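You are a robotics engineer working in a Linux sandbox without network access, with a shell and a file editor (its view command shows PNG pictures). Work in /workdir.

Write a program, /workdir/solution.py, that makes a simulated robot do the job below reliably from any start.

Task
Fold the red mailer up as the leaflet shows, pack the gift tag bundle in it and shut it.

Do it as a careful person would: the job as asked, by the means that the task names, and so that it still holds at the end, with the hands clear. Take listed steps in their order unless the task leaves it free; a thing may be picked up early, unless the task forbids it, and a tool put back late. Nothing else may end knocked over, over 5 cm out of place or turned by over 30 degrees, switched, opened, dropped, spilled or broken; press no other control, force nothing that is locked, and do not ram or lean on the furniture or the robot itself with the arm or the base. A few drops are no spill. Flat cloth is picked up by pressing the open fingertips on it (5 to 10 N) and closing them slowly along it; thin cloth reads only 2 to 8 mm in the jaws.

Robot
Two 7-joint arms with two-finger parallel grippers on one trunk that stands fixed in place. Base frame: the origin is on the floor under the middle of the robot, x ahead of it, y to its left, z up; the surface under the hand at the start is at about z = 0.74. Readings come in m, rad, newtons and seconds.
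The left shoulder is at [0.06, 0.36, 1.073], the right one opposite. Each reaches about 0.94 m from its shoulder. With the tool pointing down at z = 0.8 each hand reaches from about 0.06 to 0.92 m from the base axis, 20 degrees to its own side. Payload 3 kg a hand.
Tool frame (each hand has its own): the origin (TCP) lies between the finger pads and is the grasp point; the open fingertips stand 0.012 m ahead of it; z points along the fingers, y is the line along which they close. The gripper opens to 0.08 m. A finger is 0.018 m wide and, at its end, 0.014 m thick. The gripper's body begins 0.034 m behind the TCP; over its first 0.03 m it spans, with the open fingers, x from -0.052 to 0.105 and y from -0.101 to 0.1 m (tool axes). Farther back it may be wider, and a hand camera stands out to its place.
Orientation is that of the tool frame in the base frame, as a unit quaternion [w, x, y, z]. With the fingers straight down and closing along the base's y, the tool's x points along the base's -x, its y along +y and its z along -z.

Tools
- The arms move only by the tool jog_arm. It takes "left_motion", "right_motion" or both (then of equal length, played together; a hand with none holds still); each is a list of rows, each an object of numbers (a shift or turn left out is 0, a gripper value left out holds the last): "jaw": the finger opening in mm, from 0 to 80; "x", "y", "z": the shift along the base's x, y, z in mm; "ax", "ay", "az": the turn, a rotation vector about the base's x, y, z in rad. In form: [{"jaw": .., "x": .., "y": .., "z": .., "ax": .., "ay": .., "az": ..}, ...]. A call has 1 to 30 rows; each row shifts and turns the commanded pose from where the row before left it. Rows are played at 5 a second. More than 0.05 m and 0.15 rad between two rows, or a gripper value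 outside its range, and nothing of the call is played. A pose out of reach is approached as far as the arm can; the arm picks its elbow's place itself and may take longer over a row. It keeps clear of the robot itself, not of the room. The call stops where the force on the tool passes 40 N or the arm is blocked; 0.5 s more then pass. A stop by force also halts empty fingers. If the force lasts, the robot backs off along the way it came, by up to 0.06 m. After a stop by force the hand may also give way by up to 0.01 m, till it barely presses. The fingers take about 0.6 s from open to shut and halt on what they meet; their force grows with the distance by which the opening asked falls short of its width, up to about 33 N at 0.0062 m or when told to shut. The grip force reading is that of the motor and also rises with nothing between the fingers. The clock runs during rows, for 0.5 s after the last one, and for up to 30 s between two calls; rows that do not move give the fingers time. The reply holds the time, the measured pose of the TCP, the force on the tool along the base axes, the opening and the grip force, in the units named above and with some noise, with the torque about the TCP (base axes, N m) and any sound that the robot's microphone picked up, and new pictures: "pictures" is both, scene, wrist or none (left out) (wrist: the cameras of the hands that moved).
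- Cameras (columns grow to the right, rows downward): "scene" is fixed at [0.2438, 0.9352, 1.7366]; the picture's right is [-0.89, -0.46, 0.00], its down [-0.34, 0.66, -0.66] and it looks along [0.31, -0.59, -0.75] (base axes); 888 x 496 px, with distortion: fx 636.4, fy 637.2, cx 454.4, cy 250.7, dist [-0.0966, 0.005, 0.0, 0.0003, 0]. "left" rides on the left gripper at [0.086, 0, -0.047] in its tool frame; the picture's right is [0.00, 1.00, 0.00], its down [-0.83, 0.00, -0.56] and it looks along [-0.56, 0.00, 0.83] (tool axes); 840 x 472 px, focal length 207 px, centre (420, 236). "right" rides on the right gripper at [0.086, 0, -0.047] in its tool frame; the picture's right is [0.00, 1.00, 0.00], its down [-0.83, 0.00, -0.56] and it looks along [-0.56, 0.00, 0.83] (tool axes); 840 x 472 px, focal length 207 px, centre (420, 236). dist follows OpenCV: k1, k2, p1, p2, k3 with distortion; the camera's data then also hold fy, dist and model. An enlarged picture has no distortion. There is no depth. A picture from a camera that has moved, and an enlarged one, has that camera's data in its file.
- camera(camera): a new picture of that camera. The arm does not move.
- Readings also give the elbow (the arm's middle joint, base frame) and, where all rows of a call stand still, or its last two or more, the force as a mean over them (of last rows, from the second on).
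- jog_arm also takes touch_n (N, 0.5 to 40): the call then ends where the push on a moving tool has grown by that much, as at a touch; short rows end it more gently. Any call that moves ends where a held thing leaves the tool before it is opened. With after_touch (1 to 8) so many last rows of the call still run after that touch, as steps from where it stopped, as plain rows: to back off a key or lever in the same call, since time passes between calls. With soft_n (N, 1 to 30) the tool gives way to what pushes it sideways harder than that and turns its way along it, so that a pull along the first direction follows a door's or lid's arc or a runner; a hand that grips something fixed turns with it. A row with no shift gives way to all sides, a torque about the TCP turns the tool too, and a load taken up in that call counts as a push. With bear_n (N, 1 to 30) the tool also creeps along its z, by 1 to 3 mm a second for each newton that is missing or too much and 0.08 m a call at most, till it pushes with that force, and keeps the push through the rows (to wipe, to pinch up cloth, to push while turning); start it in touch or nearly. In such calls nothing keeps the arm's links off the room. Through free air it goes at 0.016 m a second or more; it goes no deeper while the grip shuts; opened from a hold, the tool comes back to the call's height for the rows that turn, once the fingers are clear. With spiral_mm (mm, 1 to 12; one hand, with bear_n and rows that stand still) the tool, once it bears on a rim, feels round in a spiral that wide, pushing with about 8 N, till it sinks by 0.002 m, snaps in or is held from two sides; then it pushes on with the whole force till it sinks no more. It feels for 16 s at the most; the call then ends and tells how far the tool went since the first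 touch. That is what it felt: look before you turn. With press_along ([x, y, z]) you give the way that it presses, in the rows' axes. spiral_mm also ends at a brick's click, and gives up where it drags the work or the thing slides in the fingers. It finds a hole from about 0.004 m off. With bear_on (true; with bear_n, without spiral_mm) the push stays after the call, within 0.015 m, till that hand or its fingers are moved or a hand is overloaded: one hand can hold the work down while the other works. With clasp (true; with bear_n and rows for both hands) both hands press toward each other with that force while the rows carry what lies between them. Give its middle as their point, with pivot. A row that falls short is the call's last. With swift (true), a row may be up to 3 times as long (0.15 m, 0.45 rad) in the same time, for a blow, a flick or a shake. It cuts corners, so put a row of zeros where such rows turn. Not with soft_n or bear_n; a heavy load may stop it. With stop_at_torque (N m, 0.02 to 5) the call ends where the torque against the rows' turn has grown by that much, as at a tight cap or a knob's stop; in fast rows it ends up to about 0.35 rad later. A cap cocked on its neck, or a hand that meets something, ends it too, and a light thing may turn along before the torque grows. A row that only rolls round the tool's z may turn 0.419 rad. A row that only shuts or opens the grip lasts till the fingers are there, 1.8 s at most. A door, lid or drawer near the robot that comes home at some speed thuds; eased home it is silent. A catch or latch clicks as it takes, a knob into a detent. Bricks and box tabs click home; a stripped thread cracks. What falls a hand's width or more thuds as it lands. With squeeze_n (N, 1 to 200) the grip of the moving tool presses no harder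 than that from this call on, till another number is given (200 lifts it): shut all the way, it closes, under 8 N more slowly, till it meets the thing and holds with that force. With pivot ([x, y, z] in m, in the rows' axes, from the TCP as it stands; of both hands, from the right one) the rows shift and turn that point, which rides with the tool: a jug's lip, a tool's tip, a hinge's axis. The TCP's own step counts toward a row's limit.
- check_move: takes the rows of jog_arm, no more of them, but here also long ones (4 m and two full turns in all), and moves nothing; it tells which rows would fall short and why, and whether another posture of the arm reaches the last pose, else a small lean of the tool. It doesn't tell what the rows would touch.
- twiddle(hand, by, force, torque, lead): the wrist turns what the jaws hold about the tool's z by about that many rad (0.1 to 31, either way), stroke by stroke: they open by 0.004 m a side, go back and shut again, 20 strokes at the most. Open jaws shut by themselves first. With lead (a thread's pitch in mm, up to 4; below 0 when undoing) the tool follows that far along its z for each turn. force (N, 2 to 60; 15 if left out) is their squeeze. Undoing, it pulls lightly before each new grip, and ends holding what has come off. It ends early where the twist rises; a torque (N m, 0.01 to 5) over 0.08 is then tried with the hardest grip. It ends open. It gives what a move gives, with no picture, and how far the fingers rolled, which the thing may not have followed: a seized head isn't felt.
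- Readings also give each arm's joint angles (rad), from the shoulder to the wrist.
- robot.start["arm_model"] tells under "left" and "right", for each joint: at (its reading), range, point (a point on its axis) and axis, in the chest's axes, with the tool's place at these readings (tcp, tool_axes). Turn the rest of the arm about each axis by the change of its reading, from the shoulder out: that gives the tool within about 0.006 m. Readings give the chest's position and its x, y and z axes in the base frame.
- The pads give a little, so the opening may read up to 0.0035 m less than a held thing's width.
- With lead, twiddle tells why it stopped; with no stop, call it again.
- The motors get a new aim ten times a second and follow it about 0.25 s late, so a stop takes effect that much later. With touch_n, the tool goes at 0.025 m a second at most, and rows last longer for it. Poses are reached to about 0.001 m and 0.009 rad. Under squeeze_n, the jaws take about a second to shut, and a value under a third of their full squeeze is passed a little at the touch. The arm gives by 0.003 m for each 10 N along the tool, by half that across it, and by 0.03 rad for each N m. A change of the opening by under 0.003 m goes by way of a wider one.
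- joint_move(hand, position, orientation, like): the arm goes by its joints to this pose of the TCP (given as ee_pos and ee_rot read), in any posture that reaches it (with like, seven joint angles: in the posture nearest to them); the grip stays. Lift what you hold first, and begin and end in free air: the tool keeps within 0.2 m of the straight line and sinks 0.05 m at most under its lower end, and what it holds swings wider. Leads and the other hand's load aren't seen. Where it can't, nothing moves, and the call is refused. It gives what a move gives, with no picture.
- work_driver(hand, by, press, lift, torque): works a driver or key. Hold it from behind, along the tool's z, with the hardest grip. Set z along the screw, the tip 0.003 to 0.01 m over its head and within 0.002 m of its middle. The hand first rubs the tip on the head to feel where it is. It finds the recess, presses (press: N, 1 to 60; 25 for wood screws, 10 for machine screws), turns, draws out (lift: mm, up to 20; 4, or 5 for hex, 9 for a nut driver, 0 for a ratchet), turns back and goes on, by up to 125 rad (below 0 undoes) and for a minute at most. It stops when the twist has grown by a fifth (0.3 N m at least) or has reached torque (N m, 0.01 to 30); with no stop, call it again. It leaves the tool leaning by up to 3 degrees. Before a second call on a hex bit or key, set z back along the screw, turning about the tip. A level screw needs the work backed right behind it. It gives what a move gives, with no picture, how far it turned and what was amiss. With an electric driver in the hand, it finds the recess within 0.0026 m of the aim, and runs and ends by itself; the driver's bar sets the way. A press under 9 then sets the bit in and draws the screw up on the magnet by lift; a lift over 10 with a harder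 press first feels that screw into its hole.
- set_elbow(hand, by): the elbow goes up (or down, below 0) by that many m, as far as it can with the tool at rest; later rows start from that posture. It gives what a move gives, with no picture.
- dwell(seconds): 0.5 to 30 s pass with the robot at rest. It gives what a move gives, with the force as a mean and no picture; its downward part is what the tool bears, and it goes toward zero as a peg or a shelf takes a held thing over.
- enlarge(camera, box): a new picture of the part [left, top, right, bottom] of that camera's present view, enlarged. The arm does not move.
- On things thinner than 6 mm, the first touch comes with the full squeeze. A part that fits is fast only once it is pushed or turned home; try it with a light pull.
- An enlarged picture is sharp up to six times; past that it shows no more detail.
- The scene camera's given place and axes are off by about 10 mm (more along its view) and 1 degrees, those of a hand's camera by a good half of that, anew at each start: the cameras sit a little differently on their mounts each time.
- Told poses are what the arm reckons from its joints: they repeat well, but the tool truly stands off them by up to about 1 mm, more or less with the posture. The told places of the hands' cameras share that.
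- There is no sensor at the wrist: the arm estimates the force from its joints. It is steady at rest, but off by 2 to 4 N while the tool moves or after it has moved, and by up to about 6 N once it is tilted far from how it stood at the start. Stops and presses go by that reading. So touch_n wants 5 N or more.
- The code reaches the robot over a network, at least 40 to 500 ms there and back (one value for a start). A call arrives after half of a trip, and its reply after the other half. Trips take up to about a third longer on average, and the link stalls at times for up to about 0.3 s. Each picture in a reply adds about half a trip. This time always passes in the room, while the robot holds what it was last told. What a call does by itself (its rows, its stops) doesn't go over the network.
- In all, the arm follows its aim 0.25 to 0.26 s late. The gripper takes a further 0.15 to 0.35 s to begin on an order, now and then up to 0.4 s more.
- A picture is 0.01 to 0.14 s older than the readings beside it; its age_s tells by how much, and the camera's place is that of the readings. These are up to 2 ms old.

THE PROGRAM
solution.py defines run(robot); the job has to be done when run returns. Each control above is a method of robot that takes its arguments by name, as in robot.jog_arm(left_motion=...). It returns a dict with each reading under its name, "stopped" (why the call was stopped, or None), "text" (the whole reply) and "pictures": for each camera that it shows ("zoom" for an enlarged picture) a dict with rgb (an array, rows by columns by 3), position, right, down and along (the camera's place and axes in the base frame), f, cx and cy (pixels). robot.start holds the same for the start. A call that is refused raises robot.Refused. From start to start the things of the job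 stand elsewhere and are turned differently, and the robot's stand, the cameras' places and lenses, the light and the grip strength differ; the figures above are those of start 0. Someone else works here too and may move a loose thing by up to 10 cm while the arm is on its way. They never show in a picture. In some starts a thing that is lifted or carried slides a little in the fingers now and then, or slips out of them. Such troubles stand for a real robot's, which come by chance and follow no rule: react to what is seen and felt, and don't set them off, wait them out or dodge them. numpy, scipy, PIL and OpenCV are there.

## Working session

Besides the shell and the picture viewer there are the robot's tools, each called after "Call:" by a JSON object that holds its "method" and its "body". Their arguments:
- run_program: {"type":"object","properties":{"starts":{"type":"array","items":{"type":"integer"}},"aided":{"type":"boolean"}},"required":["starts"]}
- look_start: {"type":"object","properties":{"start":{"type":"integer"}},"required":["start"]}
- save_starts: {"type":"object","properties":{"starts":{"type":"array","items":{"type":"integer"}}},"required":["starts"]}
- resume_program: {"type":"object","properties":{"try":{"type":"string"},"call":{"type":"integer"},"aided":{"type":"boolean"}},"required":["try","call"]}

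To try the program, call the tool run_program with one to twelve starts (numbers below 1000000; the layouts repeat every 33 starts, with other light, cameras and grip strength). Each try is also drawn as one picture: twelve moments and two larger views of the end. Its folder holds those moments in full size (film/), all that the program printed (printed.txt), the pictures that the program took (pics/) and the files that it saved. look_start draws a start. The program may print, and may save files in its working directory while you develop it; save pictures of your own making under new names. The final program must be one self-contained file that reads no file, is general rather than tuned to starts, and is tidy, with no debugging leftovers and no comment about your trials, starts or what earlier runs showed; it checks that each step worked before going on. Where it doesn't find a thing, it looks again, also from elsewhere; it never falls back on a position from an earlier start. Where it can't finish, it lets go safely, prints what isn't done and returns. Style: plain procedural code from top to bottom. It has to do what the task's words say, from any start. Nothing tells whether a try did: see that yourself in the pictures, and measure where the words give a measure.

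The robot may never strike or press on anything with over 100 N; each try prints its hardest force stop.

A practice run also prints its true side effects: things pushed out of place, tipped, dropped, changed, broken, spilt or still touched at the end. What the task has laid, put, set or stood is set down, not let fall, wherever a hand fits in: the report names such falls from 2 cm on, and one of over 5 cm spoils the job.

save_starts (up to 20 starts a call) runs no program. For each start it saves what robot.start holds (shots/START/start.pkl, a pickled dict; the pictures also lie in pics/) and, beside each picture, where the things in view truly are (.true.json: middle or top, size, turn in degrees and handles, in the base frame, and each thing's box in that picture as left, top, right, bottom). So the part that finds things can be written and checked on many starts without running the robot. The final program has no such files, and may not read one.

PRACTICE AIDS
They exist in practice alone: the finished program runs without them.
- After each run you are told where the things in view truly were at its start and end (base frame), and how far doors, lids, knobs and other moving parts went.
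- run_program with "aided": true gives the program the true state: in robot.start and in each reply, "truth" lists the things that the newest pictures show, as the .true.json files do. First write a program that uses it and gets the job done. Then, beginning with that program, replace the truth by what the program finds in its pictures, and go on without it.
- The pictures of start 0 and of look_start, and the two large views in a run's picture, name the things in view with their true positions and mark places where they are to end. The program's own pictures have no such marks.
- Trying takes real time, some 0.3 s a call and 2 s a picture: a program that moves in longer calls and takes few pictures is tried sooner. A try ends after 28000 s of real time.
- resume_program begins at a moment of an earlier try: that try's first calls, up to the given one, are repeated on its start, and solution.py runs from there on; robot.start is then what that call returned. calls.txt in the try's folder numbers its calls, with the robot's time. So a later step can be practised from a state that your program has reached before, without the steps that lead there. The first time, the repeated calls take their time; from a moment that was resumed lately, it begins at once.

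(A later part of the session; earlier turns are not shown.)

```bash
cd /workdir && cp solution.py dev/solution_099.py && rm -rf dev/src_099 && cp -r src dev/src_099 && wc -l solution.py && grep -c "truth\|DEV\|open(" solution.py
```

```text
1034 solution.py
0
```

Call:
{"method": "run_program", "body": {"starts": [217,192,193,194,195,196,197,198,199,200,201,202]}}

```text
start 217: the program ran to its end; ended at 738 s after 324 calls; force stops 0; side effects: none; picture: runs/099_start217/film.png
truly, at the start (base frame, m): red mailer middle [0.594, 0.008, 0.741], turned -14.0 degrees; gift tag bundle middle [0.626, -0.174, 0.751], turned -8.0 degrees; red mailer inside top [0.595, 0.012, 0.742], turned -14.0 degrees; red mailer right front ear middle [0.678, -0.093, 0.741], turned to -0.0 degrees (shut 90.0, open 0.0); red mailer front wall middle [0.575, -0.068, 0.741], turned to 0.0 degrees (shut 90.0, open 0.0); red mailer tuck flap middle [0.652, 0.231, 0.741], turned to -0.0 degrees (shut 90.0, open 0.0); red mailer lid middle [0.633, 0.159, 0.741], turned to -0.0 degrees (shut 90.0, open 0.0); red mailer left lid wing middle [0.541, 0.184, 0.741], turned to 0.0 degrees (shut 90.0, open 0.0); red mailer right lid wing middle [0.726, 0.137, 0.741], turned to 0.0 degrees (shut 90.0, open 0.0); red mailer back wall middle [0.614, 0.084, 0.741], turned to -0.0 degrees (shut 90.0, open 0.0); red mailer right outer wall middle [0.702, -0.02, 0.741], turned to -0.0 degrees (shut 90.0, open 0.0); red mailer left front ear middle [0.472, -0.04, 0.741], turned to -0.0 degrees (shut 90.0, open 0.0); red mailer right wall top middle [0.728, -0.027, 0.741], turned to 0.0 degrees (shut 90.0, open 0.0); red mailer left back ear middle [0.51, 0.109, 0.741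], turned to 0.0 degrees (shut 90.0, open 0.0); red mailer right inner wall middle [0.754, -0.033, 0.741], turned to 0.0 degrees (shut 90.0, open 0.0); red mailer right back ear middle [0.717, 0.056, 0.741], turned to 0.0 degrees (shut 90.0, open 0.0)
truly, at the end (base frame, m): red mailer middle [0.553, 0.017, 0.741], turned 2.0 degrees; gift tag bundle middle [0.556, 0.017, 0.753], turned 89.0 degrees; red mailer inside top [0.553, 0.021, 0.742], turned 2.0 degrees; brush tree middle [0.612, 0.685, 0.78], turned -90.0 degrees; brush tree middle [0.697, 0.675, 0.78], turned -90.0 degrees; lamp post middle [0.517, 0.705, 0.778], turned -90.0 degrees; little snowman middle [0.497, 0.795, 0.77], turned -90.0 degrees; red mailer front wall middle [0.555, -0.036, 0.766], turned to 89.8 degrees (shut 90.0, open 0.0); red mailer tuck flap middle [0.555, -0.034, 0.765], turned to 87.7 degrees (shut 90.0, open 0.0); reindeer hind leg middle [0.602, -0.64, 0.754], turned -90.0 degrees; red mailer right front ear middle [0.638, -0.011, 0.764], turned to 89.5 degrees (shut 90.0, open 0.0); red mailer right wall top middle [0.637, 0.02, 0.791], turned to 88.1 degrees (shut 90.0, open 0.0); red mailer lid middle [0.553, 0.018, 0.789], turned to 91.7 degrees (shut 90.0, open 0.0); red mailer right lid wing middle [0.628, 0.019, 0.771], turned to 98.9 degrees (shut 90.0, open 0.0); red mailer right inner wall middle [0.634, 0.02, 0.767], turned to 91.2 degrees (shut 90.0, open 0.0); red mailer right outer wall middle [0.639, 0.02, 0.766], turned to 89.5 degrees (shut 90.0, open 0.0)
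truly, parts that move: red mailer right front ear turns from 90 (shut) to 0 (open) degrees: -0 at the start, -66.3 to 159.7 on the way, 89.5 at the end; red mailer front wall turns from 90 (shut) to 0 (open) degrees: 0 at the start, 0 to 159.8 on the way, 89.8 at the end; red mailer tuck flap turns from 90 (shut) to 0 (open) degrees: -0 at the start, -0 to 105.7 on the way, 87.7 at the end; red mailer lid turns from 90 (shut) to 0 (open) degrees: -0 at the start, -45.2 to 91.7 on the way, 91.7 at the end; red mailer left lid wing turns from 90 (shut) to 0 (open) degrees: 0 at the start, 0 to 172 on the way, 99.6 at the end; red mailer right lid wing turns from 90 (shut) to 0 (open) degrees: 0 at the start, -1.5 to 172 on the way, 98.9 at the end; red mailer back wall turns from 90 (shut) to 0 (open) degrees: -0 at the start, -0 to 154.8 on the way, 90.6 at the end; red mailer right outer wall turns from 90 (shut) to 0 (open) degrees: -0 at the start, -0 to 90.4 on the way, 89.5 at the end
The mailer is folded, packed and shut.

start 192: the program ran to its end; ended at 677 s after 307 calls; force stops 0; side effects: none; picture: runs/099_start192/film.png
truly, at the start (base frame, m): red mailer middle [0.623, -0.002, 0.741], turned -93.0 degrees; gift tag bundle middle [0.718, -0.264, 0.751], turned -164.0 degrees; red mailer inside top [0.627, -0.002, 0.742], turned -93.0 degrees; red mailer right inner wall middle [0.615, -0.167, 0.741], turned to 0.0 degrees (shut 90.0, open 0.0); red mailer right front ear middle [0.541, -0.104, 0.741], turned to -0.0 degrees (shut 90.0, open 0.0); red mailer right wall top middle [0.617, -0.14, 0.741], turned to 0.0 degrees (shut 90.0, open 0.0); red mailer left inner wall middle [0.632, 0.163, 0.741], turned to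 0.0 degrees (shut 90.0, open 0.0); red mailer left wall top middle [0.63, 0.136, 0.741], turned to 0.0 degrees (shut 90.0, open 0.0); red mailer left front ear middle [0.552, 0.108, 0.741], turned to -0.0 degrees (shut 90.0, open 0.0); red mailer left outer wall middle [0.629, 0.109, 0.741], turned to -0.0 degrees (shut 90.0, open 0.0); red mailer right outer wall middle [0.618, -0.113, 0.741], turned to -0.0 degrees (shut 90.0, open 0.0); red mailer left back ear middle [0.706, 0.101, 0.741], turned to 0.0 degrees (shut 90.0, open 0.0); red mailer front wall middle [0.545, 0.002, 0.741], turned to 0.0 degrees (shut 90.0, open 0.0); red mailer right back ear middle [0.695, -0.112, 0.741], turned to 0.0 degrees (shut 90.0, open 0.0); red mailer back wall middle [0.702, -0.006, 0.741], turned to -0.0 degrees (shut 90.0, open 0.0); red mailer left lid wing middle [0.786, 0.086, 0.741], turned to 0.0 degrees (shut 90.0, open 0.0)
truly, at the end (base frame, m): red mailer middle [0.608, 0.018, 0.741], turned 0.0 degrees; gift tag bundle middle [0.609, 0.02, 0.753], turned -90.0 degrees; red mailer inside top [0.608, 0.022, 0.742], turned 0.0 degrees; brush tree middle [0.662, 0.685, 0.78], turned -90.0 degrees; lamp post middle [0.567, 0.705, 0.778], turned -90.0 degrees; brush tree middle [0.747, 0.675, 0.78], turned -90.0 degrees; little snowman middle [0.547, 0.795, 0.77], turned -90.0 degrees; red mailer front wall middle [0.608, -0.036, 0.766], turned to 89.0 degrees (shut 90.0, open 0.0); red mailer tuck flap middle [0.608, -0.034, 0.765], turned to 88.6 degrees (shut 90.0, open 0.0); reindeer hind leg middle [0.652, -0.64, 0.754], turned -90.0 degrees; red mailer right front ear middle [0.691, -0.013, 0.765], turned to 89.5 degrees (shut 90.0, open 0.0); red mailer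 left front ear middle [0.524, -0.013, 0.765], turned to 89.5 degrees (shut 90.0, open 0.0); red mailer lid middle [0.608, 0.017, 0.789], turned to 90.9 degrees (shut 90.0, open 0.0); red mailer right wall top middle [0.691, 0.018, 0.791], turned to 88.1 degrees (shut 90.0, open 0.0); red mailer right lid wing middle [0.682, 0.016, 0.771], turned to 98.6 degrees (shut 90.0, open 0.0); red mailer left wall top middle [0.524, 0.017, 0.791], turned to 90.7 degrees (shut 90.0, open 0.0)
truly, parts that move: red mailer right inner wall turns from 90 (shut) to 0 (open) degrees: 0 at the start, 0 to 105.5 on the way, 91.3 at the end; red mailer right front ear turns from 90 (shut) to 0 (open) degrees: -0 at the start, -53.6 to 160.9 on the way, 89.5 at the end; red mailer right wall top turns from 90 (shut) to 0 (open) degrees: 0 at the start, 0 to 101.1 on the way, 88.1 at the end; red mailer left inner wall turns from 90 (shut) to 0 (open) degrees: 0 at the start, 0 to 107.7 on the way, 88.5 at the end; red mailer left wall top turns from 90 (shut) to 0 (open) degrees: 0 at the start, 0 to 99.4 on the way, 90.7 at the end; red mailer left front ear turns from 90 (shut) to 0 (open) degrees: -0 at the start, -53.6 to 161.1 on the way, 89.5 at the end; red mailer left outer wall turns from 90 (shut) to 0 (open) degrees: -0 at the start, -0 to 90.5 on the way, 89.5 at the end; red mailer right outer wall turns from 90 (shut) to 0 (open) degrees: -0 at the start, -0 to 90.4 on the way, 89.5 at the end
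The mailer is folded, packed and shut.

start 193: the program ran to its end; ended at 823 s after 320 calls; force stops 1, the hardest at 40 N; side effects: none; picture: runs/099_start193/film.png
truly, at the start (base frame, m): red mailer middle [0.621, 0.175, 0.741], turned -87.0 degrees; gift tag bundle middle [0.712, -0.157, 0.751], turned -124.0 degrees; red mailer inside top [0.625, 0.175, 0.742], turned -87.0 degrees; red mailer left inner wall middle [0.613, 0.34, 0.741], turned to 0.0 degrees (shut 90.0, open 0.0); red mailer left front ear middle [0.539, 0.278, 0.741], turned to -0.0 degrees (shut 90.0, open 0.0); red mailer left wall top middle [0.614, 0.313, 0.741], turned to 0.0 degrees (shut 90.0, open 0.0); red mailer left outer wall middle [0.615, 0.286, 0.741], turned to -0.0 degrees (shut 90.0, open 0.0); red mailer right inner wall middle [0.628, 0.01, 0.741], turned to 0.0 degrees (shut 90.0, open 0.0); red mailer left back ear middle [0.692, 0.285, 0.741], turned to 0.0 degrees (shut 90.0, open 0.0); red mailer right wall top middle [0.627, 0.037, 0.741], turned to 0.0 degrees (shut 90.0, open 0.0); red mailer front wall middle [0.542, 0.171, 0.741], turned to 0.0 degrees (shut 90.0, open 0.0); red mailer right front ear middle [0.549, 0.065, 0.741], turned to -0.0 degrees (shut 90.0, open 0.0); red mailer right outer wall middle [0.626, 0.064, 0.741], turned to -0.0 degrees (shut 90.0, open 0.0); red mailer back wall middle [0.699, 0.178, 0.741], turned to -0.0 degrees (shut 90.0, open 0.0); red mailer right back ear middle [0.702, 0.072, 0.741], turned to 0.0 degrees (shut 90.0, open 0.0); red mailer left lid wing middle [0.774, 0.278, 0.741], turned to 0.0 degrees (shut 90.0, open 0.0)
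truly, at the end (base frame, m): red mailer middle [0.613, 0.014, 0.741], turned 0.0 degrees; gift tag bundle middle [0.614, 0.016, 0.753], turned -90.0 degrees; red mailer inside top [0.613, 0.018, 0.742], turned 0.0 degrees; reindeer hind leg middle [0.652, -0.54, 0.754], turned -90.0 degrees; brush tree middle [0.662, 0.785, 0.78], turned -90.0 degrees; reindeer foreleg middle [0.652, -0.597, 0.754], turned -90.0 degrees; lamp post middle [0.567, 0.805, 0.778], turned -90.0 degrees; brush tree middle [0.747, 0.775, 0.78], turned -90.0 degrees; red mailer front wall middle [0.613, -0.039, 0.766], turned to 89.3 degrees (shut 90.0, open 0.0); red mailer tuck flap middle [0.613, -0.037, 0.765], turned to 88.3 degrees (shut 90.0, open 0.0); ribbed rest middle [0.652, -0.625, 0.746], turned 0.0 degrees; red mailer right front ear middle [0.697, -0.017, 0.765], turned to 89.5 degrees (shut 90.0, open 0.0); red mailer left front ear middle [0.53, -0.016, 0.765], turned to 89.5 degrees (shut 90.0, open 0.0); red mailer lid middle [0.613, 0.014, 0.789], turned to 91.1 degrees (shut 90.0, open 0.0); red mailer right wall top middle [0.697, 0.014, 0.791], turned to 87.7 degrees (shut 90.0, open 0.0); red mailer right lid wing middle [0.687, 0.013, 0.771], turned to 101.0 degrees (shut 90.0, open 0.0)
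truly, parts that move: red mailer left inner wall turns from 90 (shut) to 0 (open) degrees: 0 at the start, 0 to 107.4 on the way, 88.3 at the end; red mailer left front ear turns from 90 (shut) to 0 (open) degrees: -0 at the start, -72.4 to 158.4 on the way, 89.5 at the end; red mailer left wall top turns from 90 (shut) to 0 (open) degrees: 0 at the start, -0.2 to 102.2 on the way, 90.9 at the end; red mailer left outer wall turns from 90 (shut) to 0 (open) degrees: -0 at the start, -0 to 90.3 on the way, 89.5 at the end; red mailer right inner wall turns from 90 (shut) to 0 (open) degrees: 0 at the start, 0 to 102.4 on the way, 91.4 at the end; red mailer left back ear turns from 90 (shut) to 0 (open) degrees: 0 at the start, -30.8 to 151.6 on the way, 89.5 at the end; red mailer right wall top turns from 90 (shut) to 0 (open) degrees: 0 at the start, 0 to 101.9 on the way, 87.7 at the end; red mailer front wall turns from 90 (shut) to 0 (open) degrees: 0 at the start, -0.3 to 161.5 on the way, 89.3 at the end
The mailer is folded, packed and shut.

start 194: the program ran to its end; ended at 668 s after 305 calls; force stops 0; side effects: none; picture: runs/099_start194/film.png
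truly, at the start (base frame, m): red mailer middle [0.61, 0.027, 0.741], turned -78.0 degrees; gift tag bundle middle [0.72, -0.236, 0.751], turned -47.0 degrees; red mailer inside top [0.614, 0.027, 0.742], turned -78.0 degrees; red mailer right inner wall middle [0.644, -0.135, 0.741], turned to 0.0 degrees (shut 90.0, open 0.0); red mailer right wall top middle [0.638, -0.109, 0.741], turned to 0.0 degrees (shut 90.0, open 0.0); red mailer left front ear middle [0.514, 0.116, 0.741], turned to -0.0 degrees (shut 90.0, open 0.0); red mailer right front ear middle [0.557, -0.093, 0.741], turned to -0.0 degrees (shut 90.0, open 0.0); red mailer left wall top middle [0.583, 0.162, 0.741], turned to 0.0 degrees (shut 90.0, open 0.0); red mailer left inner wall middle [0.577, 0.188, 0.741], turned to 0.0 degrees (shut 90.0, open 0.0); red mailer left outer wall middle [0.588, 0.135, 0.741], turned to -0.0 degrees (shut 90.0, open 0.0); red mailer right outer wall middle [0.633, -0.082, 0.741], turned to -0.0 degrees (shut 90.0, open 0.0); red mailer front wall middle [0.534, 0.011, 0.741], turned to 0.0 degrees (shut 90.0, open 0.0); red mailer left back ear middle [0.664, 0.146, 0.741], turned to 0.0 degrees (shut 90.0, open 0.0); red mailer right back ear middle [0.707, -0.062, 0.741], turned to 0.0 degrees (shut 90.0, open 0.0); red mailer back wall middle [0.687, 0.042, 0.741], turned to -0.0 degrees (shut 90.0, open 0.0); red mailer left lid wing middle [0.746, 0.152, 0.741], turned to 0.0 degrees (shut 90.0, open 0.0)
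truly, at the end (base frame, m): red mailer middle [0.613, 0.017, 0.741], turned -1.0 degrees; gift tag bundle middle [0.613, 0.017, 0.753], turned 89.0 degrees; red mailer inside top [0.613, 0.021, 0.742], turned -1.0 degrees; reindeer hind leg middle [0.652, -0.54, 0.754], turned -90.0 degrees; brush tree middle [0.662, 0.785, 0.78], turned -90.0 degrees; reindeer foreleg middle [0.652, -0.597, 0.754], turned -90.0 degrees; lamp post middle [0.567, 0.805, 0.778], turned -90.0 degrees; brush tree middle [0.747, 0.775, 0.78], turned -90.0 degrees; red mailer front wall middle [0.612, -0.037, 0.766], turned to 89.1 degrees (shut 90.0, open 0.0); red mailer tuck flap middle [0.612, -0.035, 0.765], turned to 88.5 degrees (shut 90.0, open 0.0); ribbed rest middle [0.652, -0.625, 0.746], turned 0.0 degrees; red mailer right front ear middle [0.696, -0.015, 0.765], turned to 89.5 degrees (shut 90.0, open 0.0); reindeer hind leg middle [0.652, -0.654, 0.754], turned -90.0 degrees; red mailer left front ear middle [0.529, -0.012, 0.765], turned to 89.5 degrees (shut 90.0, open 0.0); red mailer lid middle [0.613, 0.017, 0.789], turned to 91.0 degrees (shut 90.0, open 0.0); red mailer right wall top middle [0.696, 0.016, 0.791], turned to 87.3 degrees (shut 90.0, open 0.0)
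truly, parts that move: red mailer right inner wall turns from 90 (shut) to 0 (open) degrees: 0 at the start, 0 to 98.4 on the way, 91.8 at the end; red mailer right wall top turns from 90 (shut) to 0 (open) degrees: 0 at the start, 0 to 100.2 on the way, 87.3 at the end; red mailer left front ear turns from 90 (shut) to 0 (open) degrees: -0 at the start, -61.2 to 158.3 on the way, 89.5 at the end; red mailer right front ear turns from 90 (shut) to 0 (open) degrees: -0 at the start, -61.2 to 160.7 on the way, 89.5 at the end; red mailer left wall top turns from 90 (shut) to 0 (open) degrees: 0 at the start, 0 to 92.8 on the way, 88.7 at the end; red mailer left inner wall turns from 90 (shut) to 0 (open) degrees: 0 at the start, 0 to 98.9 on the way, 90.4 at the end; red mailer left outer wall turns from 90 (shut) to 0 (open) degrees: -0 at the start, -0 to 90.5 on the way, 89.5 at the end; red mailer right outer wall turns from 90 (shut) to 0 (open) degrees: -0 at the start, -0 to 90.4 on the way, 89.5 at the end
The mailer is folded, packed and shut.

start 195: the program ran to its end; ended at 756 s after 317 calls; force stops 0; side effects: none; picture: runs/099_start195/film.png
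truly, at the start (base frame, m): red mailer middle [0.633, 0.128, 0.741], turned -161.0 degrees; gift tag bundle middle [0.681, -0.209, 0.751], turned -147.0 degrees; red mailer inside top [0.634, 0.125, 0.742], turned -161.0 degrees; red mailer front wall middle [0.607, 0.202, 0.741], turned to 0.0 degrees (shut 90.0, open 0.0); red mailer right front ear middle [0.507, 0.165, 0.741], turned to -0.0 degrees (shut 90.0, open 0.0); red mailer right lid wing middle [0.595, -0.052, 0.741], turned to 0.0 degrees (shut 90.0, open 0.0); red mailer tuck flap middle [0.709, -0.089, 0.741], turned to -0.0 degrees (shut 90.0, open 0.0); red mailer left front ear middle [0.708, 0.237, 0.741], turned to -0.0 degrees (shut 90.0, open 0.0); red mailer lid middle [0.685, -0.018, 0.741], turned to -0.0 degrees (shut 90.0, open 0.0); red mailer right outer wall middle [0.528, 0.091, 0.741], turned to -0.0 degrees (shut 90.0, open 0.0); red mailer right back ear middle [0.558, 0.02, 0.741], turned to 0.0 degrees (shut 90.0, open 0.0); red mailer right wall top middle [0.503, 0.082, 0.741], turned to 0.0 degrees (shut 90.0, open 0.0); red mailer left outer wall middle [0.738, 0.165, 0.741], turned to -0.0 degrees (shut 90.0, open 0.0); red mailer right inner wall middle [0.477, 0.073, 0.741], turned to 0.0 degrees (shut 90.0, open 0.0); red mailer left wall top middle [0.763, 0.175, 0.741], turned to 0.0 degrees (shut 90.0, open 0.0); red mailer back wall middle [0.659, 0.054, 0.741], turned to -0.0 degrees (shut 90.0, open 0.0)
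truly, at the end (base frame, m): red mailer middle [0.562, 0.016, 0.741], turned 0.0 degrees; gift tag bundle middle [0.564, 0.017, 0.753], turned -89.0 degrees; red mailer inside top [0.562, 0.02, 0.742], turned 0.0 degrees; reindeer hind leg middle [0.602, -0.54, 0.754], turned -90.0 degrees; brush tree middle [0.612, 0.785, 0.78], turned -90.0 degrees; brush tree middle [0.697, 0.775, 0.78], turned -90.0 degrees; reindeer foreleg middle [0.602, -0.597, 0.754], turned -90.0 degrees; lamp post middle [0.517, 0.805, 0.778], turned -90.0 degrees; red mailer front wall middle [0.562, -0.038, 0.766], turned to 89.2 degrees (shut 90.0, open 0.0); red mailer tuck flap middle [0.563, -0.036, 0.765], turned to 88.5 degrees (shut 90.0, open 0.0); ribbed rest middle [0.602, -0.625, 0.746], turned 0.0 degrees; red mailer right front ear middle [0.646, -0.014, 0.765], turned to 89.5 degrees (shut 90.0, open 0.0); red mailer right wall top middle [0.646, 0.016, 0.791], turned to 88.5 degrees (shut 90.0, open 0.0); red mailer lid middle [0.562, 0.016, 0.789], turned to 91.0 degrees (shut 90.0, open 0.0); red mailer right lid wing middle [0.636, 0.015, 0.771], turned to 99.8 degrees (shut 90.0, open 0.0); red mailer right inner wall middle [0.643, 0.016, 0.767], turned to 90.7 degrees (shut 90.0, open 0.0)
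truly, parts that move: red mailer front wall turns from 90 (shut) to 0 (open) degrees: 0 at the start, -0.1 to 161.1 on the way, 89.2 at the end; red mailer right front ear turns from 90 (shut) to 0 (open) degrees: -0 at the start, -69.4 to 160.3 on the way, 89.5 at the end; red mailer right lid wing turns from 90 (shut) to 0 (open) degrees: 0 at the start, -1.1 to 172 on the way, 99.8 at the end; red mailer tuck flap turns from 90 (shut) to 0 (open) degrees: -0 at the start, -0.1 to 109.7 on the way, 88.5 at the end; red mailer left front ear turns from 90 (shut) to 0 (open) degrees: -0 at the start, -71.3 to 160.5 on the way, 89.5 at the end; red mailer lid turns from 90 (shut) to 0 (open) degrees: -0 at the start, -44.5 to 91 on the way, 91 at the end; red mailer right outer wall turns from 90 (shut) to 0 (open) degrees: -0 at the start, -0 to 90.4 on the way, 89.5 at the end; red mailer right back ear turns from 90 (shut) to 0 (open) degrees: 0 at the start, -13.3 to 149.3 on the way, 89.5 at the end
The mailer is folded, packed and shut.

start 196: the program ran to its end; ended at 704 s after 313 calls; force stops 2, the hardest at 40 N; side effects: none; picture: runs/099_start196/film.png
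truly, at the start (base frame, m): red mailer middle [0.538, 0.059, 0.741], turned -108.0 degrees; gift tag bundle middle [0.729, -0.124, 0.751], turned 63.0 degrees; red mailer inside top [0.542, 0.058, 0.742], turned -108.0 degrees; red mailer left inner wall middle [0.589, 0.216, 0.741], turned to 0.0 degrees (shut 90.0, open 0.0); red mailer left wall top middle [0.581, 0.191, 0.741], turned to 0.0 degrees (shut 90.0, open 0.0); red mailer left outer wall middle [0.572, 0.165, 0.741], turned to -0.0 degrees (shut 90.0, open 0.0); red mailer left front ear middle [0.498, 0.184, 0.741], turned to -0.0 degrees (shut 90.0, open 0.0); red mailer left back ear middle [0.644, 0.137, 0.741], turned to 0.0 degrees (shut 90.0, open 0.0); red mailer right lid wing middle [0.659, -0.081, 0.741], turned to 0.0 degrees (shut 90.0, open 0.0); red mailer front wall middle [0.464, 0.083, 0.741], turned to 0.0 degrees (shut 90.0, open 0.0); red mailer left lid wing middle [0.718, 0.102, 0.741], turned to 0.0 degrees (shut 90.0, open 0.0); red mailer back wall middle [0.613, 0.035, 0.741], turned to -0.0 degrees (shut 90.0, open 0.0); red mailer right back ear middle [0.579, -0.066, 0.741], turned to 0.0 degrees (shut 90.0, open 0.0); red mailer right inner wall middle [0.488, -0.098, 0.741], turned to 0.0 degrees (shut 90.0, open 0.0); red mailer lid middle [0.687, 0.011, 0.741], turned to -0.0 degrees (shut 90.0, open 0.0); red mailer right wall top middle [0.496, -0.073, 0.741], turned to 0.0 degrees (shut 90.0, open 0.0)
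truly, at the end (base frame, m): red mailer middle [0.563, 0.017, 0.741], turned 0.0 degrees; gift tag bundle middle [0.561, 0.021, 0.753], turned 90.0 degrees; red mailer inside top [0.563, 0.021, 0.742], turned 0.0 degrees; reindeer hind leg middle [0.602, -0.54, 0.754], turned -90.0 degrees; brush tree middle [0.612, 0.785, 0.78], turned -90.0 degrees; brush tree middle [0.697, 0.775, 0.78], turned -90.0 degrees; lamp post middle [0.517, 0.805, 0.778], turned -90.0 degrees; red mailer front wall middle [0.562, -0.036, 0.766], turned to 89.2 degrees (shut 90.0, open 0.0); red mailer tuck flap middle [0.562, -0.034, 0.765], turned to 88.5 degrees (shut 90.0, open 0.0); ribbed rest middle [0.602, -0.625, 0.746], turned 0.0 degrees; red mailer right front ear middle [0.646, -0.014, 0.765], turned to 89.5 degrees (shut 90.0, open 0.0); red mailer right wall top middle [0.646, 0.017, 0.791], turned to 88.0 degrees (shut 90.0, open 0.0); red mailer lid middle [0.563, 0.017, 0.789], turned to 91.0 degrees (shut 90.0, open 0.0); red mailer right lid wing middle [0.637, 0.016, 0.771], turned to 99.6 degrees (shut 90.0, open 0.0); red mailer right inner wall middle [0.643, 0.017, 0.767], turned to 91.1 degrees (shut 90.0, open 0.0); red mailer right outer wall middle [0.649, 0.017, 0.766], turned to 89.5 degrees (shut 90.0, open 0.0)
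truly, parts that move: red mailer left inner wall turns from 90 (shut) to 0 (open) degrees: 0 at the start, 0 to 108 on the way, 88.9 at the end; red mailer left wall top turns from 90 (shut) to 0 (open) degrees: 0 at the start, 0 to 95.9 on the way, 90.3 at the end; red mailer left outer wall turns from 90 (shut) to 0 (open) degrees: -0 at the start, -0 to 90.4 on the way, 89.5 at the end; red mailer left front ear turns from 90 (shut) to 0 (open) degrees: -0 at the start, -62 to 161.3 on the way, 89.5 at the end; red mailer left back ear turns from 90 (shut) to 0 (open) degrees: 0 at the start, -28.4 to 149.5 on the way, 89.5 at the end; red mailer right lid wing turns from 90 (shut) to 0 (open) degrees: 0 at the start, -1.3 to 172 on the way, 99.6 at the end; red mailer front wall turns from 90 (shut) to 0 (open) degrees: 0 at the start, 0 to 158.5 on the way, 89.2 at the end; red mailer left lid wing turns from 90 (shut) to 0 (open) degrees: 0 at the start, 0 to 172 on the way, 99.6 at the end
The mailer is folded, packed and shut.

start 197: the program ran to its end; ended at 887 s after 395 calls; force stops 2, the hardest at 40 N; side effects: none; picture: runs/099_start197/film.png
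truly, at the start (base frame, m): red mailer middle [0.707, 0.117, 0.741], turned 25.0 degrees; gift tag bundle middle [0.839, -0.082, 0.751], turned 45.0 degrees; red mailer inside top [0.706, 0.121, 0.742], turned 25.0 degrees; red mailer tuck flap middle [0.61, 0.326, 0.741], turned to -0.0 degrees (shut 90.0, open 0.0); red mailer lid middle [0.641, 0.258, 0.741], turned to -0.0 degrees (shut 90.0, open 0.0); red mailer left lid wing middle [0.554, 0.22, 0.741], turned to 0.0 degrees (shut 90.0, open 0.0); red mailer right lid wing middle [0.728, 0.301, 0.741], turned to 0.0 degrees (shut 90.0, open 0.0); red mailer back wall middle [0.674, 0.188, 0.741], turned to -0.0 degrees (shut 90.0, open 0.0); red mailer left back ear middle [0.578, 0.142, 0.741], turned to 0.0 degrees (shut 90.0, open 0.0); red mailer right back ear middle [0.771, 0.232, 0.741], turned to 0.0 degrees (shut 90.0, open 0.0); red mailer left outer wall middle [0.607, 0.07, 0.741], turned to -0.0 degrees (shut 90.0, open 0.0); red mailer right outer wall middle [0.808, 0.164, 0.741], turned to -0.0 degrees (shut 90.0, open 0.0)
truly, at the end (base frame, m): red mailer middle [0.711, 0.017, 0.741], turned 0.0 degrees; gift tag bundle middle [0.711, 0.022, 0.753], turned 92.0 degrees; red mailer inside top [0.711, 0.021, 0.742], turned 0.0 degrees; reindeer hind leg middle [0.752, -0.489, 0.754], turned -90.0 degrees; reindeer foreleg middle [0.752, -0.547, 0.754], turned -90.0 degrees; ribbed rest middle [0.752, -0.575, 0.746], turned 0.0 degrees; red mailer front wall middle [0.711, -0.037, 0.766], turned to 89.2 degrees (shut 90.0, open 0.0); reindeer hind leg middle [0.752, -0.603, 0.754], turned -90.0 degrees; red mailer tuck flap middle [0.711, -0.035, 0.765], turned to 88.4 degrees (shut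 90.0, open 0.0); red mailer left front ear middle [0.627, -0.014, 0.765], turned to 89.5 degrees (shut 90.0, open 0.0); red mailer left wall top middle [0.627, 0.017, 0.791], turned to 87.7 degrees (shut 90.0, open 0.0); lamp post middle [0.667, 0.855, 0.778], turned -90.0 degrees; red mailer left lid wing middle [0.637, 0.015, 0.771], turned to 99.9 degrees (shut 90.0, open 0.0); red mailer lid middle [0.711, 0.017, 0.789], turned to 91.0 degrees (shut 90.0, open 0.0); red mailer left inner wall middle [0.63, 0.017, 0.767], turned to 91.5 degrees (shut 90.0, open 0.0); red mailer left outer wall middle [0.625, 0.017, 0.766], turned to 89.5 degrees (shut 90.0, open 0.0)
truly, parts that move: red mailer tuck flap turns from 90 (shut) to 0 (open) degrees: -0 at the start, -0.3 to 107.6 on the way, 88.4 at the end; red mailer lid turns from 90 (shut) to 0 (open) degrees: -0 at the start, -38.2 to 91 on the way, 91 at the end; red mailer left lid wing turns from 90 (shut) to 0 (open) degrees: 0 at the start, 0 to 172 on the way, 99.9 at the end; red mailer right lid wing turns from 90 (shut) to 0 (open) degrees: 0 at the start, -1.2 to 172 on the way, 100.1 at the end; red mailer back wall turns from 90 (shut) to 0 (open) degrees: -0 at the start, -0.2 to 152.5 on the way, 91.2 at the end; red mailer left back ear turns from 90 (shut) to 0 (open) degrees: 0 at the start, -27.6 to 151.5 on the way, 89.5 at the end; red mailer right back ear turns from 90 (shut) to 0 (open) degrees: 0 at the start, -10.6 to 150.3 on the way, 89.5 at the end; red mailer left outer wall turns from 90 (shut) to 0 (open) degrees: -0 at the start, -1.6 to 90.5 on the way, 89.5 at the end
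The mailer is folded, packed and shut.

start 198: the program ran to its end; ended at 792 s after 363 calls; force stops 0; side effects: none; picture: runs/099_start198/film.png
truly, at the start (base frame, m): red mailer middle [0.653, 0.206, 0.741], turned -4.0 degrees; gift tag bundle middle [0.577, -0.008, 0.751], turned 180.0 degrees; red mailer inside top [0.653, 0.21, 0.742], turned -4.0 degrees; red mailer left lid wing middle [0.567, 0.369, 0.741], turned to 0.0 degrees (shut 90.0, open 0.0); red mailer left back ear middle [0.551, 0.289, 0.741], turned to 0.0 degrees (shut 90.0, open 0.0); reindeer hind leg middle [0.652, -0.44, 0.754], turned -90.0 degrees; red mailer front wall middle [0.648, 0.128, 0.741], turned to 0.0 degrees (shut 90.0, open 0.0); red mailer tuck flap middle [0.667, 0.435, 0.741], turned to -0.0 degrees (shut 90.0, open 0.0); red mailer lid middle [0.662, 0.361, 0.741], turned to -0.0 degrees (shut 90.0, open 0.0); red mailer left inner wall middle [0.488, 0.216, 0.741], turned to 0.0 degrees (shut 90.0, open 0.0); red mailer left front ear middle [0.542, 0.136, 0.741], turned to -0.0 degrees (shut 90.0, open 0.0); red mailer left wall top middle [0.515, 0.214, 0.741], turned to 0.0 degrees (shut 90.0, open 0.0); red mailer left outer wall middle [0.542, 0.213, 0.741], turned to -0.0 degrees (shut 90.0, open 0.0); red mailer back wall middle [0.658, 0.284, 0.741], turned to -0.0 degrees (shut 90.0, open 0.0); red mailer right front ear middle [0.754, 0.122, 0.741], turned to -0.0 degrees (shut 90.0, open 0.0); reindeer foreleg middle [0.652, -0.497, 0.754], turned -90.0 degrees
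truly, at the end (base frame, m): red mailer middle [0.613, 0.014, 0.741], turned 0.0 degrees; gift tag bundle middle [0.611, 0.016, 0.753], turned -90.0 degrees; red mailer inside top [0.613, 0.018, 0.742], turned 0.0 degrees; reindeer hind leg middle [0.652, -0.44, 0.754], turned -90.0 degrees; reindeer foreleg middle [0.652, -0.497, 0.754], turned -90.0 degrees; ribbed rest middle [0.652, -0.525, 0.746], turned 0.0 degrees; reindeer hind leg middle [0.652, -0.554, 0.754], turned -90.0 degrees; reindeer foreleg middle [0.652, -0.611, 0.754], turned -90.0 degrees; red mailer front wall middle [0.613, -0.04, 0.766], turned to 89.0 degrees (shut 90.0, open 0.0); red mailer tuck flap middle [0.613, -0.038, 0.765], turned to 88.7 degrees (shut 90.0, open 0.0); red mailer right front ear middle [0.696, -0.017, 0.765], turned to 89.5 degrees (shut 90.0, open 0.0); red mailer left front ear middle [0.529, -0.017, 0.765], turned to 89.5 degrees (shut 90.0, open 0.0); red mailer lid middle [0.613, 0.014, 0.789], turned to 90.8 degrees (shut 90.0, open 0.0); red mailer right wall top middle [0.696, 0.014, 0.791], turned to 87.4 degrees (shut 90.0, open 0.0); red mailer left wall top middle [0.529, 0.014, 0.791], turned to 87.2 degrees (shut 90.0, open 0.0); red mailer right lid wing middle [0.687, 0.013, 0.771], turned to 99.7 degrees (shut 90.0, open 0.0)
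truly, parts that move: red mailer left lid wing turns from 90 (shut) to 0 (open) degrees: 0 at the start, 0 to 172 on the way, 99.7 at the end; red mailer left back ear turns from 90 (shut) to 0 (open) degrees: 0 at the start, -28.1 to 149.5 on the way, 89.5 at the end; red mailer front wall turns from 90 (shut) to 0 (open) degrees: 0 at the start, 0 to 161.1 on the way, 89 at the end; red mailer tuck flap turns from 90 (shut) to 0 (open) degrees: -0 at the start, -0.1 to 113.4 on the way, 88.7 at the end; red mailer lid turns from 90 (shut) to 0 (open) degrees: -0 at the start, -43.5 to 90.8 on the way, 90.8 at the end; red mailer left inner wall turns from 90 (shut) to 0 (open) degrees: 0 at the start, -0.1 to 108.9 on the way, 91.9 at the end; red mailer left front ear turns from 90 (shut) to 0 (open) degrees: -0 at the start, -71.2 to 159.7 on the way, 89.5 at the end; red mailer left wall top turns from 90 (shut) to 0 (open) degrees: 0 at the start, -0.1 to 88.8 on the way, 87.2 at the end
The mailer is folded, packed and shut.

start 199: the program ran to its end; ended at 691 s after 305 calls; force stops 0; side effects: none; picture: runs/099_start199/film.png
truly, at the start (base frame, m): red mailer middle [0.579, 0.161, 0.741], turned -94.0 degrees; gift tag bundle middle [0.718, -0.127, 0.751], turned -59.0 degrees; red mailer inside top [0.583, 0.161, 0.742], turned -94.0 degrees; red mailer left inner wall middle [0.59, 0.326, 0.741], turned to 0.0 degrees (shut 90.0, open 0.0); red mailer left wall top middle [0.588, 0.299, 0.741], turned to 0.0 degrees (shut 90.0, open 0.0); red mailer left outer wall middle [0.586, 0.272, 0.741], turned to -0.0 degrees (shut 90.0, open 0.0); red mailer left front ear middle [0.509, 0.272, 0.741], turned to -0.0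 degrees (shut 90.0, open 0.0); red mailer left back ear middle [0.663, 0.263, 0.741], turned to 0.0 degrees (shut 90.0, open 0.0); red mailer right inner wall middle [0.569, -0.004, 0.741], turned to 0.0 degrees (shut 90.0, open 0.0); red mailer front wall middle [0.501, 0.166, 0.741], turned to 0.0 degrees (shut 90.0, open 0.0); red mailer right wall top middle [0.57, 0.023, 0.741], turned to 0.0 degrees (shut 90.0, open 0.0); red mailer left lid wing middle [0.743, 0.247, 0.741], turned to 0.0 degrees (shut 90.0, open 0.0); red mailer back wall middle [0.658, 0.156, 0.741], turned to -0.0 degrees (shut 90.0, open 0.0); red mailer right outer wall middle [0.572, 0.05, 0.741], turned to -0.0 degrees (shut 90.0, open 0.0); red mailer right back ear middle [0.649, 0.05, 0.741], turned to 0.0 degrees (shut 90.0, open 0.0); red mailer right front ear middle [0.496, 0.06, 0.741], turned to -0.0 degrees (shut 90.0, open 0.0)
truly, at the end (base frame, m): red mailer middle [0.562, 0.013, 0.741], turned -1.0 degrees; gift tag bundle middle [0.564, 0.018, 0.753], turned 89.0 degrees; red mailer inside top [0.562, 0.017, 0.742], turned -1.0 degrees; reindeer hind leg middle [0.602, -0.489, 0.754], turned -90.0 degrees; reindeer foreleg middle [0.602, -0.547, 0.754], turned -90.0 degrees; ribbed rest middle [0.602, -0.575, 0.746], turned 0.0 degrees; red mailer front wall middle [0.561, -0.04, 0.766], turned to 89.5 degrees (shut 90.0, open 0.0); red mailer tuck flap middle [0.562, -0.038, 0.765], turned to 88.1 degrees (shut 90.0, open 0.0); red mailer right front ear middle [0.645, -0.018, 0.765], turned to 89.5 degrees (shut 90.0, open 0.0); brush tree middle [0.612, 0.835, 0.78], turned -90.0 degrees; brush tree middle [0.697, 0.825, 0.78], turned -90.0 degrees; red mailer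 right wall top middle [0.646, 0.013, 0.791], turned to 88.9 degrees (shut 90.0, open 0.0); red mailer lid middle [0.562, 0.014, 0.789], turned to 91.3 degrees (shut 90.0, open 0.0); red mailer right lid wing middle [0.636, 0.012, 0.771], turned to 99.6 degrees (shut 90.0, open 0.0); red mailer right inner wall middle [0.643, 0.013, 0.767], turned to 90.2 degrees (shut 90.0, open 0.0); red mailer right outer wall middle [0.648, 0.013, 0.766], turned to 89.5 degrees (shut 90.0, open 0.0)
truly, parts that move: red mailer left inner wall turns from 90 (shut) to 0 (open) degrees: 0 at the start, 0 to 103 on the way, 91.1 at the end; red mailer left wall top turns from 90 (shut) to 0 (open) degrees: 0 at the start, 0 to 95.3 on the way, 88.1 at the end; red mailer left outer wall turns from 90 (shut) to 0 (open) degrees: -0 at the start, -0 to 90.5 on the way, 89.5 at the end; red mailer left front ear turns from 90 (shut) to 0 (open) degrees: -0 at the start, -71.8 to 159.9 on the way, 89.5 at the end; red mailer left back ear turns from 90 (shut) to 0 (open) degrees: 0 at the start, -32.3 to 148 on the way, 89.5 at the end; red mailer right inner wall turns from 90 (shut) to 0 (open) degrees: 0 at the start, 0 to 107.2 on the way, 90.2 at the end; red mailer front wall turns from 90 (shut) to 0 (open) degrees: 0 at the start, -0.4 to 161.3 on the way, 89.5 at the end; red mailer right wall top turns from 90 (shut) to 0 (open) degrees: 0 at the start, 0 to 101.8 on the way, 88.9 at the end
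The mailer is folded, packed and shut.

start 200: the program ran to its end; ended at 798 s after 363 calls; force stops 11, the hardest at 40 N; side effects: none; picture: runs/099_start200/film.png
truly, at the start (base frame, m): red mailer middle [0.529, 0.229, 0.741], turned 25.0 degrees; gift tag bundle middle [0.725, 0.016, 0.751], turned -122.0 degrees; red mailer inside top [0.528, 0.232, 0.742], turned 25.0 degrees; red mailer tuck flap middle [0.432, 0.437, 0.741], turned to 0.0 degrees (shut 90.0, open 0.0); red mailer lid middle [0.463, 0.37, 0.741], turned to -0.0 degrees (shut 90.0, open 0.0); red mailer left lid wing middle [0.375, 0.331, 0.741], turned to 0.0 degrees (shut 90.0, open 0.0); red mailer back wall middle [0.496, 0.3, 0.741], turned to -0.0 degrees (shut 90.0, open 0.0); red mailer right lid wing middle [0.549, 0.412, 0.741], turned to 0.0 degrees (shut 90.0, open 0.0); red mailer left back ear middle [0.4, 0.253, 0.741], turned to 0.0 degrees (shut 90.0, open 0.0); red mailer right back ear middle [0.593, 0.344, 0.741], turned to 0.0 degrees (shut 90.0, open 0.0); red mailer left outer wall middle [0.429, 0.182, 0.741], turned to -0.0 degrees (shut 90.0, open 0.0); red mailer left wall top middle [0.404, 0.17, 0.741], turned to -0.0 degrees (shut 90.0, open 0.0); red mailer left inner wall middle [0.38, 0.159, 0.741], turned to -0.0 degrees (shut 90.0, open 0.0); red mailer right outer wall middle [0.63, 0.276, 0.741], turned to -0.0 degrees (shut 90.0, open 0.0); red mailer right wall top middle [0.654, 0.287, 0.741], turned to 0.0 degrees (shut 90.0, open 0.0); red mailer right inner wall middle [0.679, 0.299, 0.741], turned to 0.0 degrees (shut 90.0, open 0.0)
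truly, at the end (base frame, m): red mailer middle [0.562, 0.017, 0.741], turned -1.0 degrees; gift tag bundle middle [0.563, 0.017, 0.753], turned -89.0 degrees; red mailer inside top [0.562, 0.021, 0.742], turned -1.0 degrees; reindeer hind leg middle [0.602, -0.439, 0.754], turned -90.0 degrees; reindeer foreleg middle [0.602, -0.497, 0.754], turned -90.0 degrees; ribbed rest middle [0.602, -0.525, 0.746], turned 0.0 degrees; reindeer hind leg middle [0.602, -0.553, 0.754], turned -90.0 degrees; red mailer front wall middle [0.561, -0.037, 0.766], turned to 89.3 degrees (shut 90.0, open 0.0); red mailer tuck flap middle [0.561, -0.035, 0.765], turned to 88.3 degrees (shut 90.0, open 0.0); red mailer right front ear middle [0.645, -0.015, 0.765], turned to 89.5 degrees (shut 90.0, open 0.0); red mailer right wall top middle [0.645, 0.016, 0.791], turned to 87.4 degrees (shut 90.0, open 0.0); red mailer lid middle [0.562, 0.017, 0.789], turned to 91.2 degrees (shut 90.0, open 0.0); red mailer right lid wing middle [0.636, 0.015, 0.771], turned to 99.3 degrees (shut 90.0, open 0.0); red mailer right inner wall middle [0.643, 0.016, 0.767], turned to 91.7 degrees (shut 90.0, open 0.0); red mailer right outer wall middle [0.648, 0.016, 0.766], turned to 89.5 degrees (shut 90.0, open 0.0); red mailer left front ear middle [0.478, -0.013, 0.765], turned to 89.5 degrees (shut 90.0, open 0.0)
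truly, parts that move: red mailer tuck flap turns from 90 (shut) to 0 (open) degrees: 0 at the start, -0.2 to 106.4 on the way, 88.3 at the end; red mailer lid turns from 90 (shut) to 0 (open) degrees: -0 at the start, -43.1 to 91.2 on the way, 91.2 at the end; red mailer left lid wing turns from 90 (shut) to 0 (open) degrees: 0 at the start, 0 to 172 on the way, 99.1 at the end; red mailer back wall turns from 90 (shut) to 0 (open) degrees: -0 at the start, -0.9 to 153.9 on the way, 91.1 at the end; red mailer right lid wing turns from 90 (shut) to 0 (open) degrees: 0 at the start, -1.2 to 172 on the way, 99.3 at the end; red mailer left back ear turns from 90 (shut) to 0 (open) degrees: 0 at the start, -31.4 to 149.3 on the way, 89.5 at the end; red mailer right back ear turns from 90 (shut) to 0 (open) degrees: 0 at the start, -12.6 to 150.9 on the way, 89.5 at the end; red mailer left outer wall turns from 90 (shut) to 0 (open) degrees: -0 at the start, -0.1 to 90.5 on the way, 89.5 at the end
The mailer is folded, packed and shut.

start 201: the program ran to its end; ended at 679 s after 309 calls; force stops 0; side effects: none; picture: runs/099_start201/film.png
truly, at the start (base frame, m): red mailer middle [0.59, -0.023, 0.741], turned -94.0 degrees; gift tag bundle middle [0.798, -0.225, 0.751], turned -57.0 degrees; red mailer inside top [0.594, -0.023, 0.742], turned -94.0 degrees; red mailer left front ear middle [0.52, 0.088, 0.741], turned to -0.0 degrees (shut 90.0, open 0.0); red mailer left inner wall middle [0.6, 0.142, 0.741], turned to 0.0 degrees (shut 90.0, open 0.0); red mailer left wall top middle [0.599, 0.115, 0.741], turned to 0.0 degrees (shut 90.0, open 0.0); red mailer left outer wall middle [0.597, 0.088, 0.741], turned to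 -0.0 degrees (shut 90.0, open 0.0); red mailer left back ear middle [0.674, 0.079, 0.741], turned to 0.0 degrees (shut 90.0, open 0.0); red mailer front wall middle [0.512, -0.018, 0.741], turned to 0.0 degrees (shut 90.0, open 0.0); red mailer right inner wall middle [0.58, -0.188, 0.741], turned to 0.0 degrees (shut 90.0, open 0.0); red mailer right wall top middle [0.582, -0.161, 0.741], turned to 0.0 degrees (shut 90.0, open 0.0); red mailer right outer wall middle [0.583, -0.134, 0.741], turned to -0.0 degrees (shut 90.0, open 0.0); red mailer back wall middle [0.669, -0.028, 0.741], turned to -0.0 degrees (shut 90.0, open 0.0); red mailer right front ear middle [0.507, -0.125, 0.741], turned to -0.0 degrees (shut 90.0, open 0.0); red mailer left lid wing middle [0.754, 0.063, 0.741], turned to 0.0 degrees (shut 90.0, open 0.0); red mailer right back ear middle [0.66, -0.134, 0.741], turned to 0.0 degrees (shut 90.0, open 0.0)
truly, at the end (base frame, m): red mailer middle [0.614, 0.015, 0.741], turned -1.0 degrees; gift tag bundle middle [0.615, 0.019, 0.753], turned 90.0 degrees; red mailer inside top [0.614, 0.019, 0.742], turned -1.0 degrees; brush tree middle [0.662, 0.735, 0.78], turned -90.0 degrees; lamp post middle [0.567, 0.755, 0.778], turned -90.0 degrees; brush tree middle [0.747, 0.725, 0.78], turned -90.0 degrees; reindeer hind leg middle [0.652, -0.59, 0.754], turned -90.0 degrees; red mailer front wall middle [0.613, -0.039, 0.766], turned to 89.0 degrees (shut 90.0, open 0.0); red mailer tuck flap middle [0.613, -0.037, 0.765], turned to 88.7 degrees (shut 90.0, open 0.0); red mailer right front ear middle [0.697, -0.017, 0.765], turned to 89.5 degrees (shut 90.0, open 0.0); red mailer left front ear middle [0.53, -0.015, 0.765], turned to 89.5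 degrees (shut 90.0, open 0.0); red mailer lid middle [0.614, 0.015, 0.789], turned to 90.8 degrees (shut 90.0, open 0.0); reindeer foreleg middle [0.652, -0.647, 0.754], turned -90.0 degrees; red mailer right wall top middle [0.697, 0.014, 0.791], turned to 88.2 degrees (shut 90.0, open 0.0); little snowman middle [0.547, 0.845, 0.77], turned -90.0 degrees; red mailer right lid wing middle [0.688, 0.012, 0.771], turned to 98.8 degrees (shut 90.0, open 0.0)
truly, parts that move: red mailer left front ear turns from 90 (shut) to 0 (open) degrees: -0 at the start, -66 to 160.2 on the way, 89.5 at the end; red mailer left inner wall turns from 90 (shut) to 0 (open) degrees: 0 at the start, 0 to 110.5 on the way, 91.7 at the end; red mailer left wall top turns from 90 (shut) to 0 (open) degrees: 0 at the start, 0 to 87.7 on the way, 87.4 at the end; red mailer left outer wall turns from 90 (shut) to 0 (open) degrees: -0 at the start, -0.1 to 90.5 on the way, 89.5 at the end; red mailer left back ear turns from 90 (shut) to 0 (open) degrees: 0 at the start, -27.5 to 148.7 on the way, 89.5 at the end; red mailer front wall turns from 90 (shut) to 0 (open) degrees: 0 at the start, -0.3 to 159.6 on the way, 89 at the end; red mailer right inner wall turns from 90 (shut) to 0 (open) degrees: 0 at the start, 0 to 106.9 on the way, 91 at the end; red mailer right wall top turns from 90 (shut) to 0 (open) degrees: 0 at the start, 0 to 95.3 on the way, 88.2 at the end
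The mailer is folded, packed and shut.

start 202: the program ran to its end; ended at 702 s after 312 calls; force stops 0; side effects: none; picture: runs/099_start202/film.png
truly, at the start (base frame, m): red mailer middle [0.604, 0.182, 0.741], turned -116.0 degrees; gift tag bundle middle [0.683, -0.028, 0.752], turned -109.0 degrees; red mailer inside top [0.608, 0.18, 0.742], turned -116.0 degrees; red mailer left front ear middle [0.582, 0.312, 0.741], turned to -0.0 degrees (shut 90.0, open 0.0); red mailer left wall top middle [0.665, 0.306, 0.741], turned to 0.0 degrees (shut 90.0, open 0.0); red mailer left inner wall middle [0.677, 0.33, 0.741], turned to 0.0 degrees (shut 90.0, open 0.0); red mailer left outer wall middle [0.653, 0.282, 0.741], turned to -0.0 degrees (shut 90.0, open 0.0); red mailer right lid wing middle [0.704, 0.026, 0.741], turned to -0.0 degrees (shut 90.0, open 0.0); red mailer right back ear middle [0.626, 0.053, 0.741], turned to 0.0 degrees (shut 90.0, open 0.0); red mailer front wall middle [0.534, 0.217, 0.741], turned to -0.0 degrees (shut 90.0, open 0.0); red mailer right inner wall middle [0.532, 0.034, 0.741], turned to 0.0 degrees (shut 90.0, open 0.0); red mailer left back ear middle [0.72, 0.244, 0.741], turned to 0.0 degrees (shut 90.0, open 0.0); red mailer right wall top middle [0.543, 0.058, 0.741], turned to 0.0 degrees (shut 90.0, open 0.0); red mailer right outer wall middle [0.555, 0.082, 0.741], turned to 0.0 degrees (shut 90.0, open 0.0); reindeer hind leg middle [0.602, -0.439, 0.754], turned -90.0 degrees; red mailer back wall middle [0.675, 0.147, 0.741], turned to -0.0 degrees (shut 90.0, open 0.0)
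truly, at the end (base frame, m): red mailer middle [0.56, 0.014, 0.741], turned -1.0 degrees; gift tag bundle middle [0.561, 0.016, 0.753], turned -91.0 degrees; red mailer inside top [0.56, 0.018, 0.742], turned -1.0 degrees; reindeer hind leg middle [0.602, -0.439, 0.754], turned -90.0 degrees; reindeer foreleg middle [0.602, -0.497, 0.754], turned -90.0 degrees; ribbed rest middle [0.602, -0.525, 0.746], turned 0.0 degrees; reindeer hind leg middle [0.602, -0.553, 0.754], turned -90.0 degrees; red mailer front wall middle [0.559, -0.039, 0.766], turned to 89.1 degrees (shut 90.0, open 0.0); red mailer tuck flap middle [0.559, -0.037, 0.765], turned to 88.6 degrees (shut 90.0, open 0.0); red mailer right front ear middle [0.643, -0.018, 0.765], turned to 89.5 degrees (shut 90.0, open 0.0); red mailer right wall top middle [0.644, 0.013, 0.791], turned to 90.5 degrees (shut 90.0, open 0.0); red mailer lid middle [0.56, 0.014, 0.789], turned to 90.9 degrees (shut 90.0, open 0.0); red mailer right lid wing middle [0.634, 0.012, 0.771], turned to 99.5 degrees (shut 90.0, open 0.0); red mailer right inner wall middle [0.641, 0.013, 0.766], turned to 88.7 degrees (shut 90.0, open 0.0); red mailer right outer wall middle [0.646, 0.013, 0.766], turned to 89.5 degrees (shut 90.0, open 0.0); red mailer left front ear middle [0.476, -0.015, 0.765], turned to 89.5 degrees (shut 90.0, open 0.0)
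truly, parts that move: red mailer left front ear turns from 90 (shut) to 0 (open) degrees: -0 at the start, -60.8 to 159.4 on the way, 89.5 at the end; red mailer left wall top turns from 90 (shut) to 0 (open) degrees: 0 at the start, 0 to 95.9 on the way, 89.2 at the end; red mailer left inner wall turns from 90 (shut) to 0 (open) degrees: 0 at the start, 0 to 101.7 on the way, 89.9 at the end; red mailer left outer wall turns from 90 (shut) to 0 (open) degrees: -0 at the start, -0 to 90.4 on the way, 89.5 at the end; red mailer right lid wing turns from 90 (shut) to 0 (open) degrees: -0 at the start, -1.2 to 172 on the way, 99.5 at the end; red mailer right back ear turns from 90 (shut) to 0 (open) degrees: 0 at the start, -12.5 to 150.2 on the way, 89.5 at the end; red mailer front wall turns from 90 (shut) to 0 (open) degrees: -0 at the start, -0 to 158.2 on the way, 89.1 at the end; red mailer right inner wall turns from 90 (shut) to 0 (open) degrees: 0 at the start, 0 to 101.4 on the way, 88.7 at the end
The mailer is folded, packed and shut.
```

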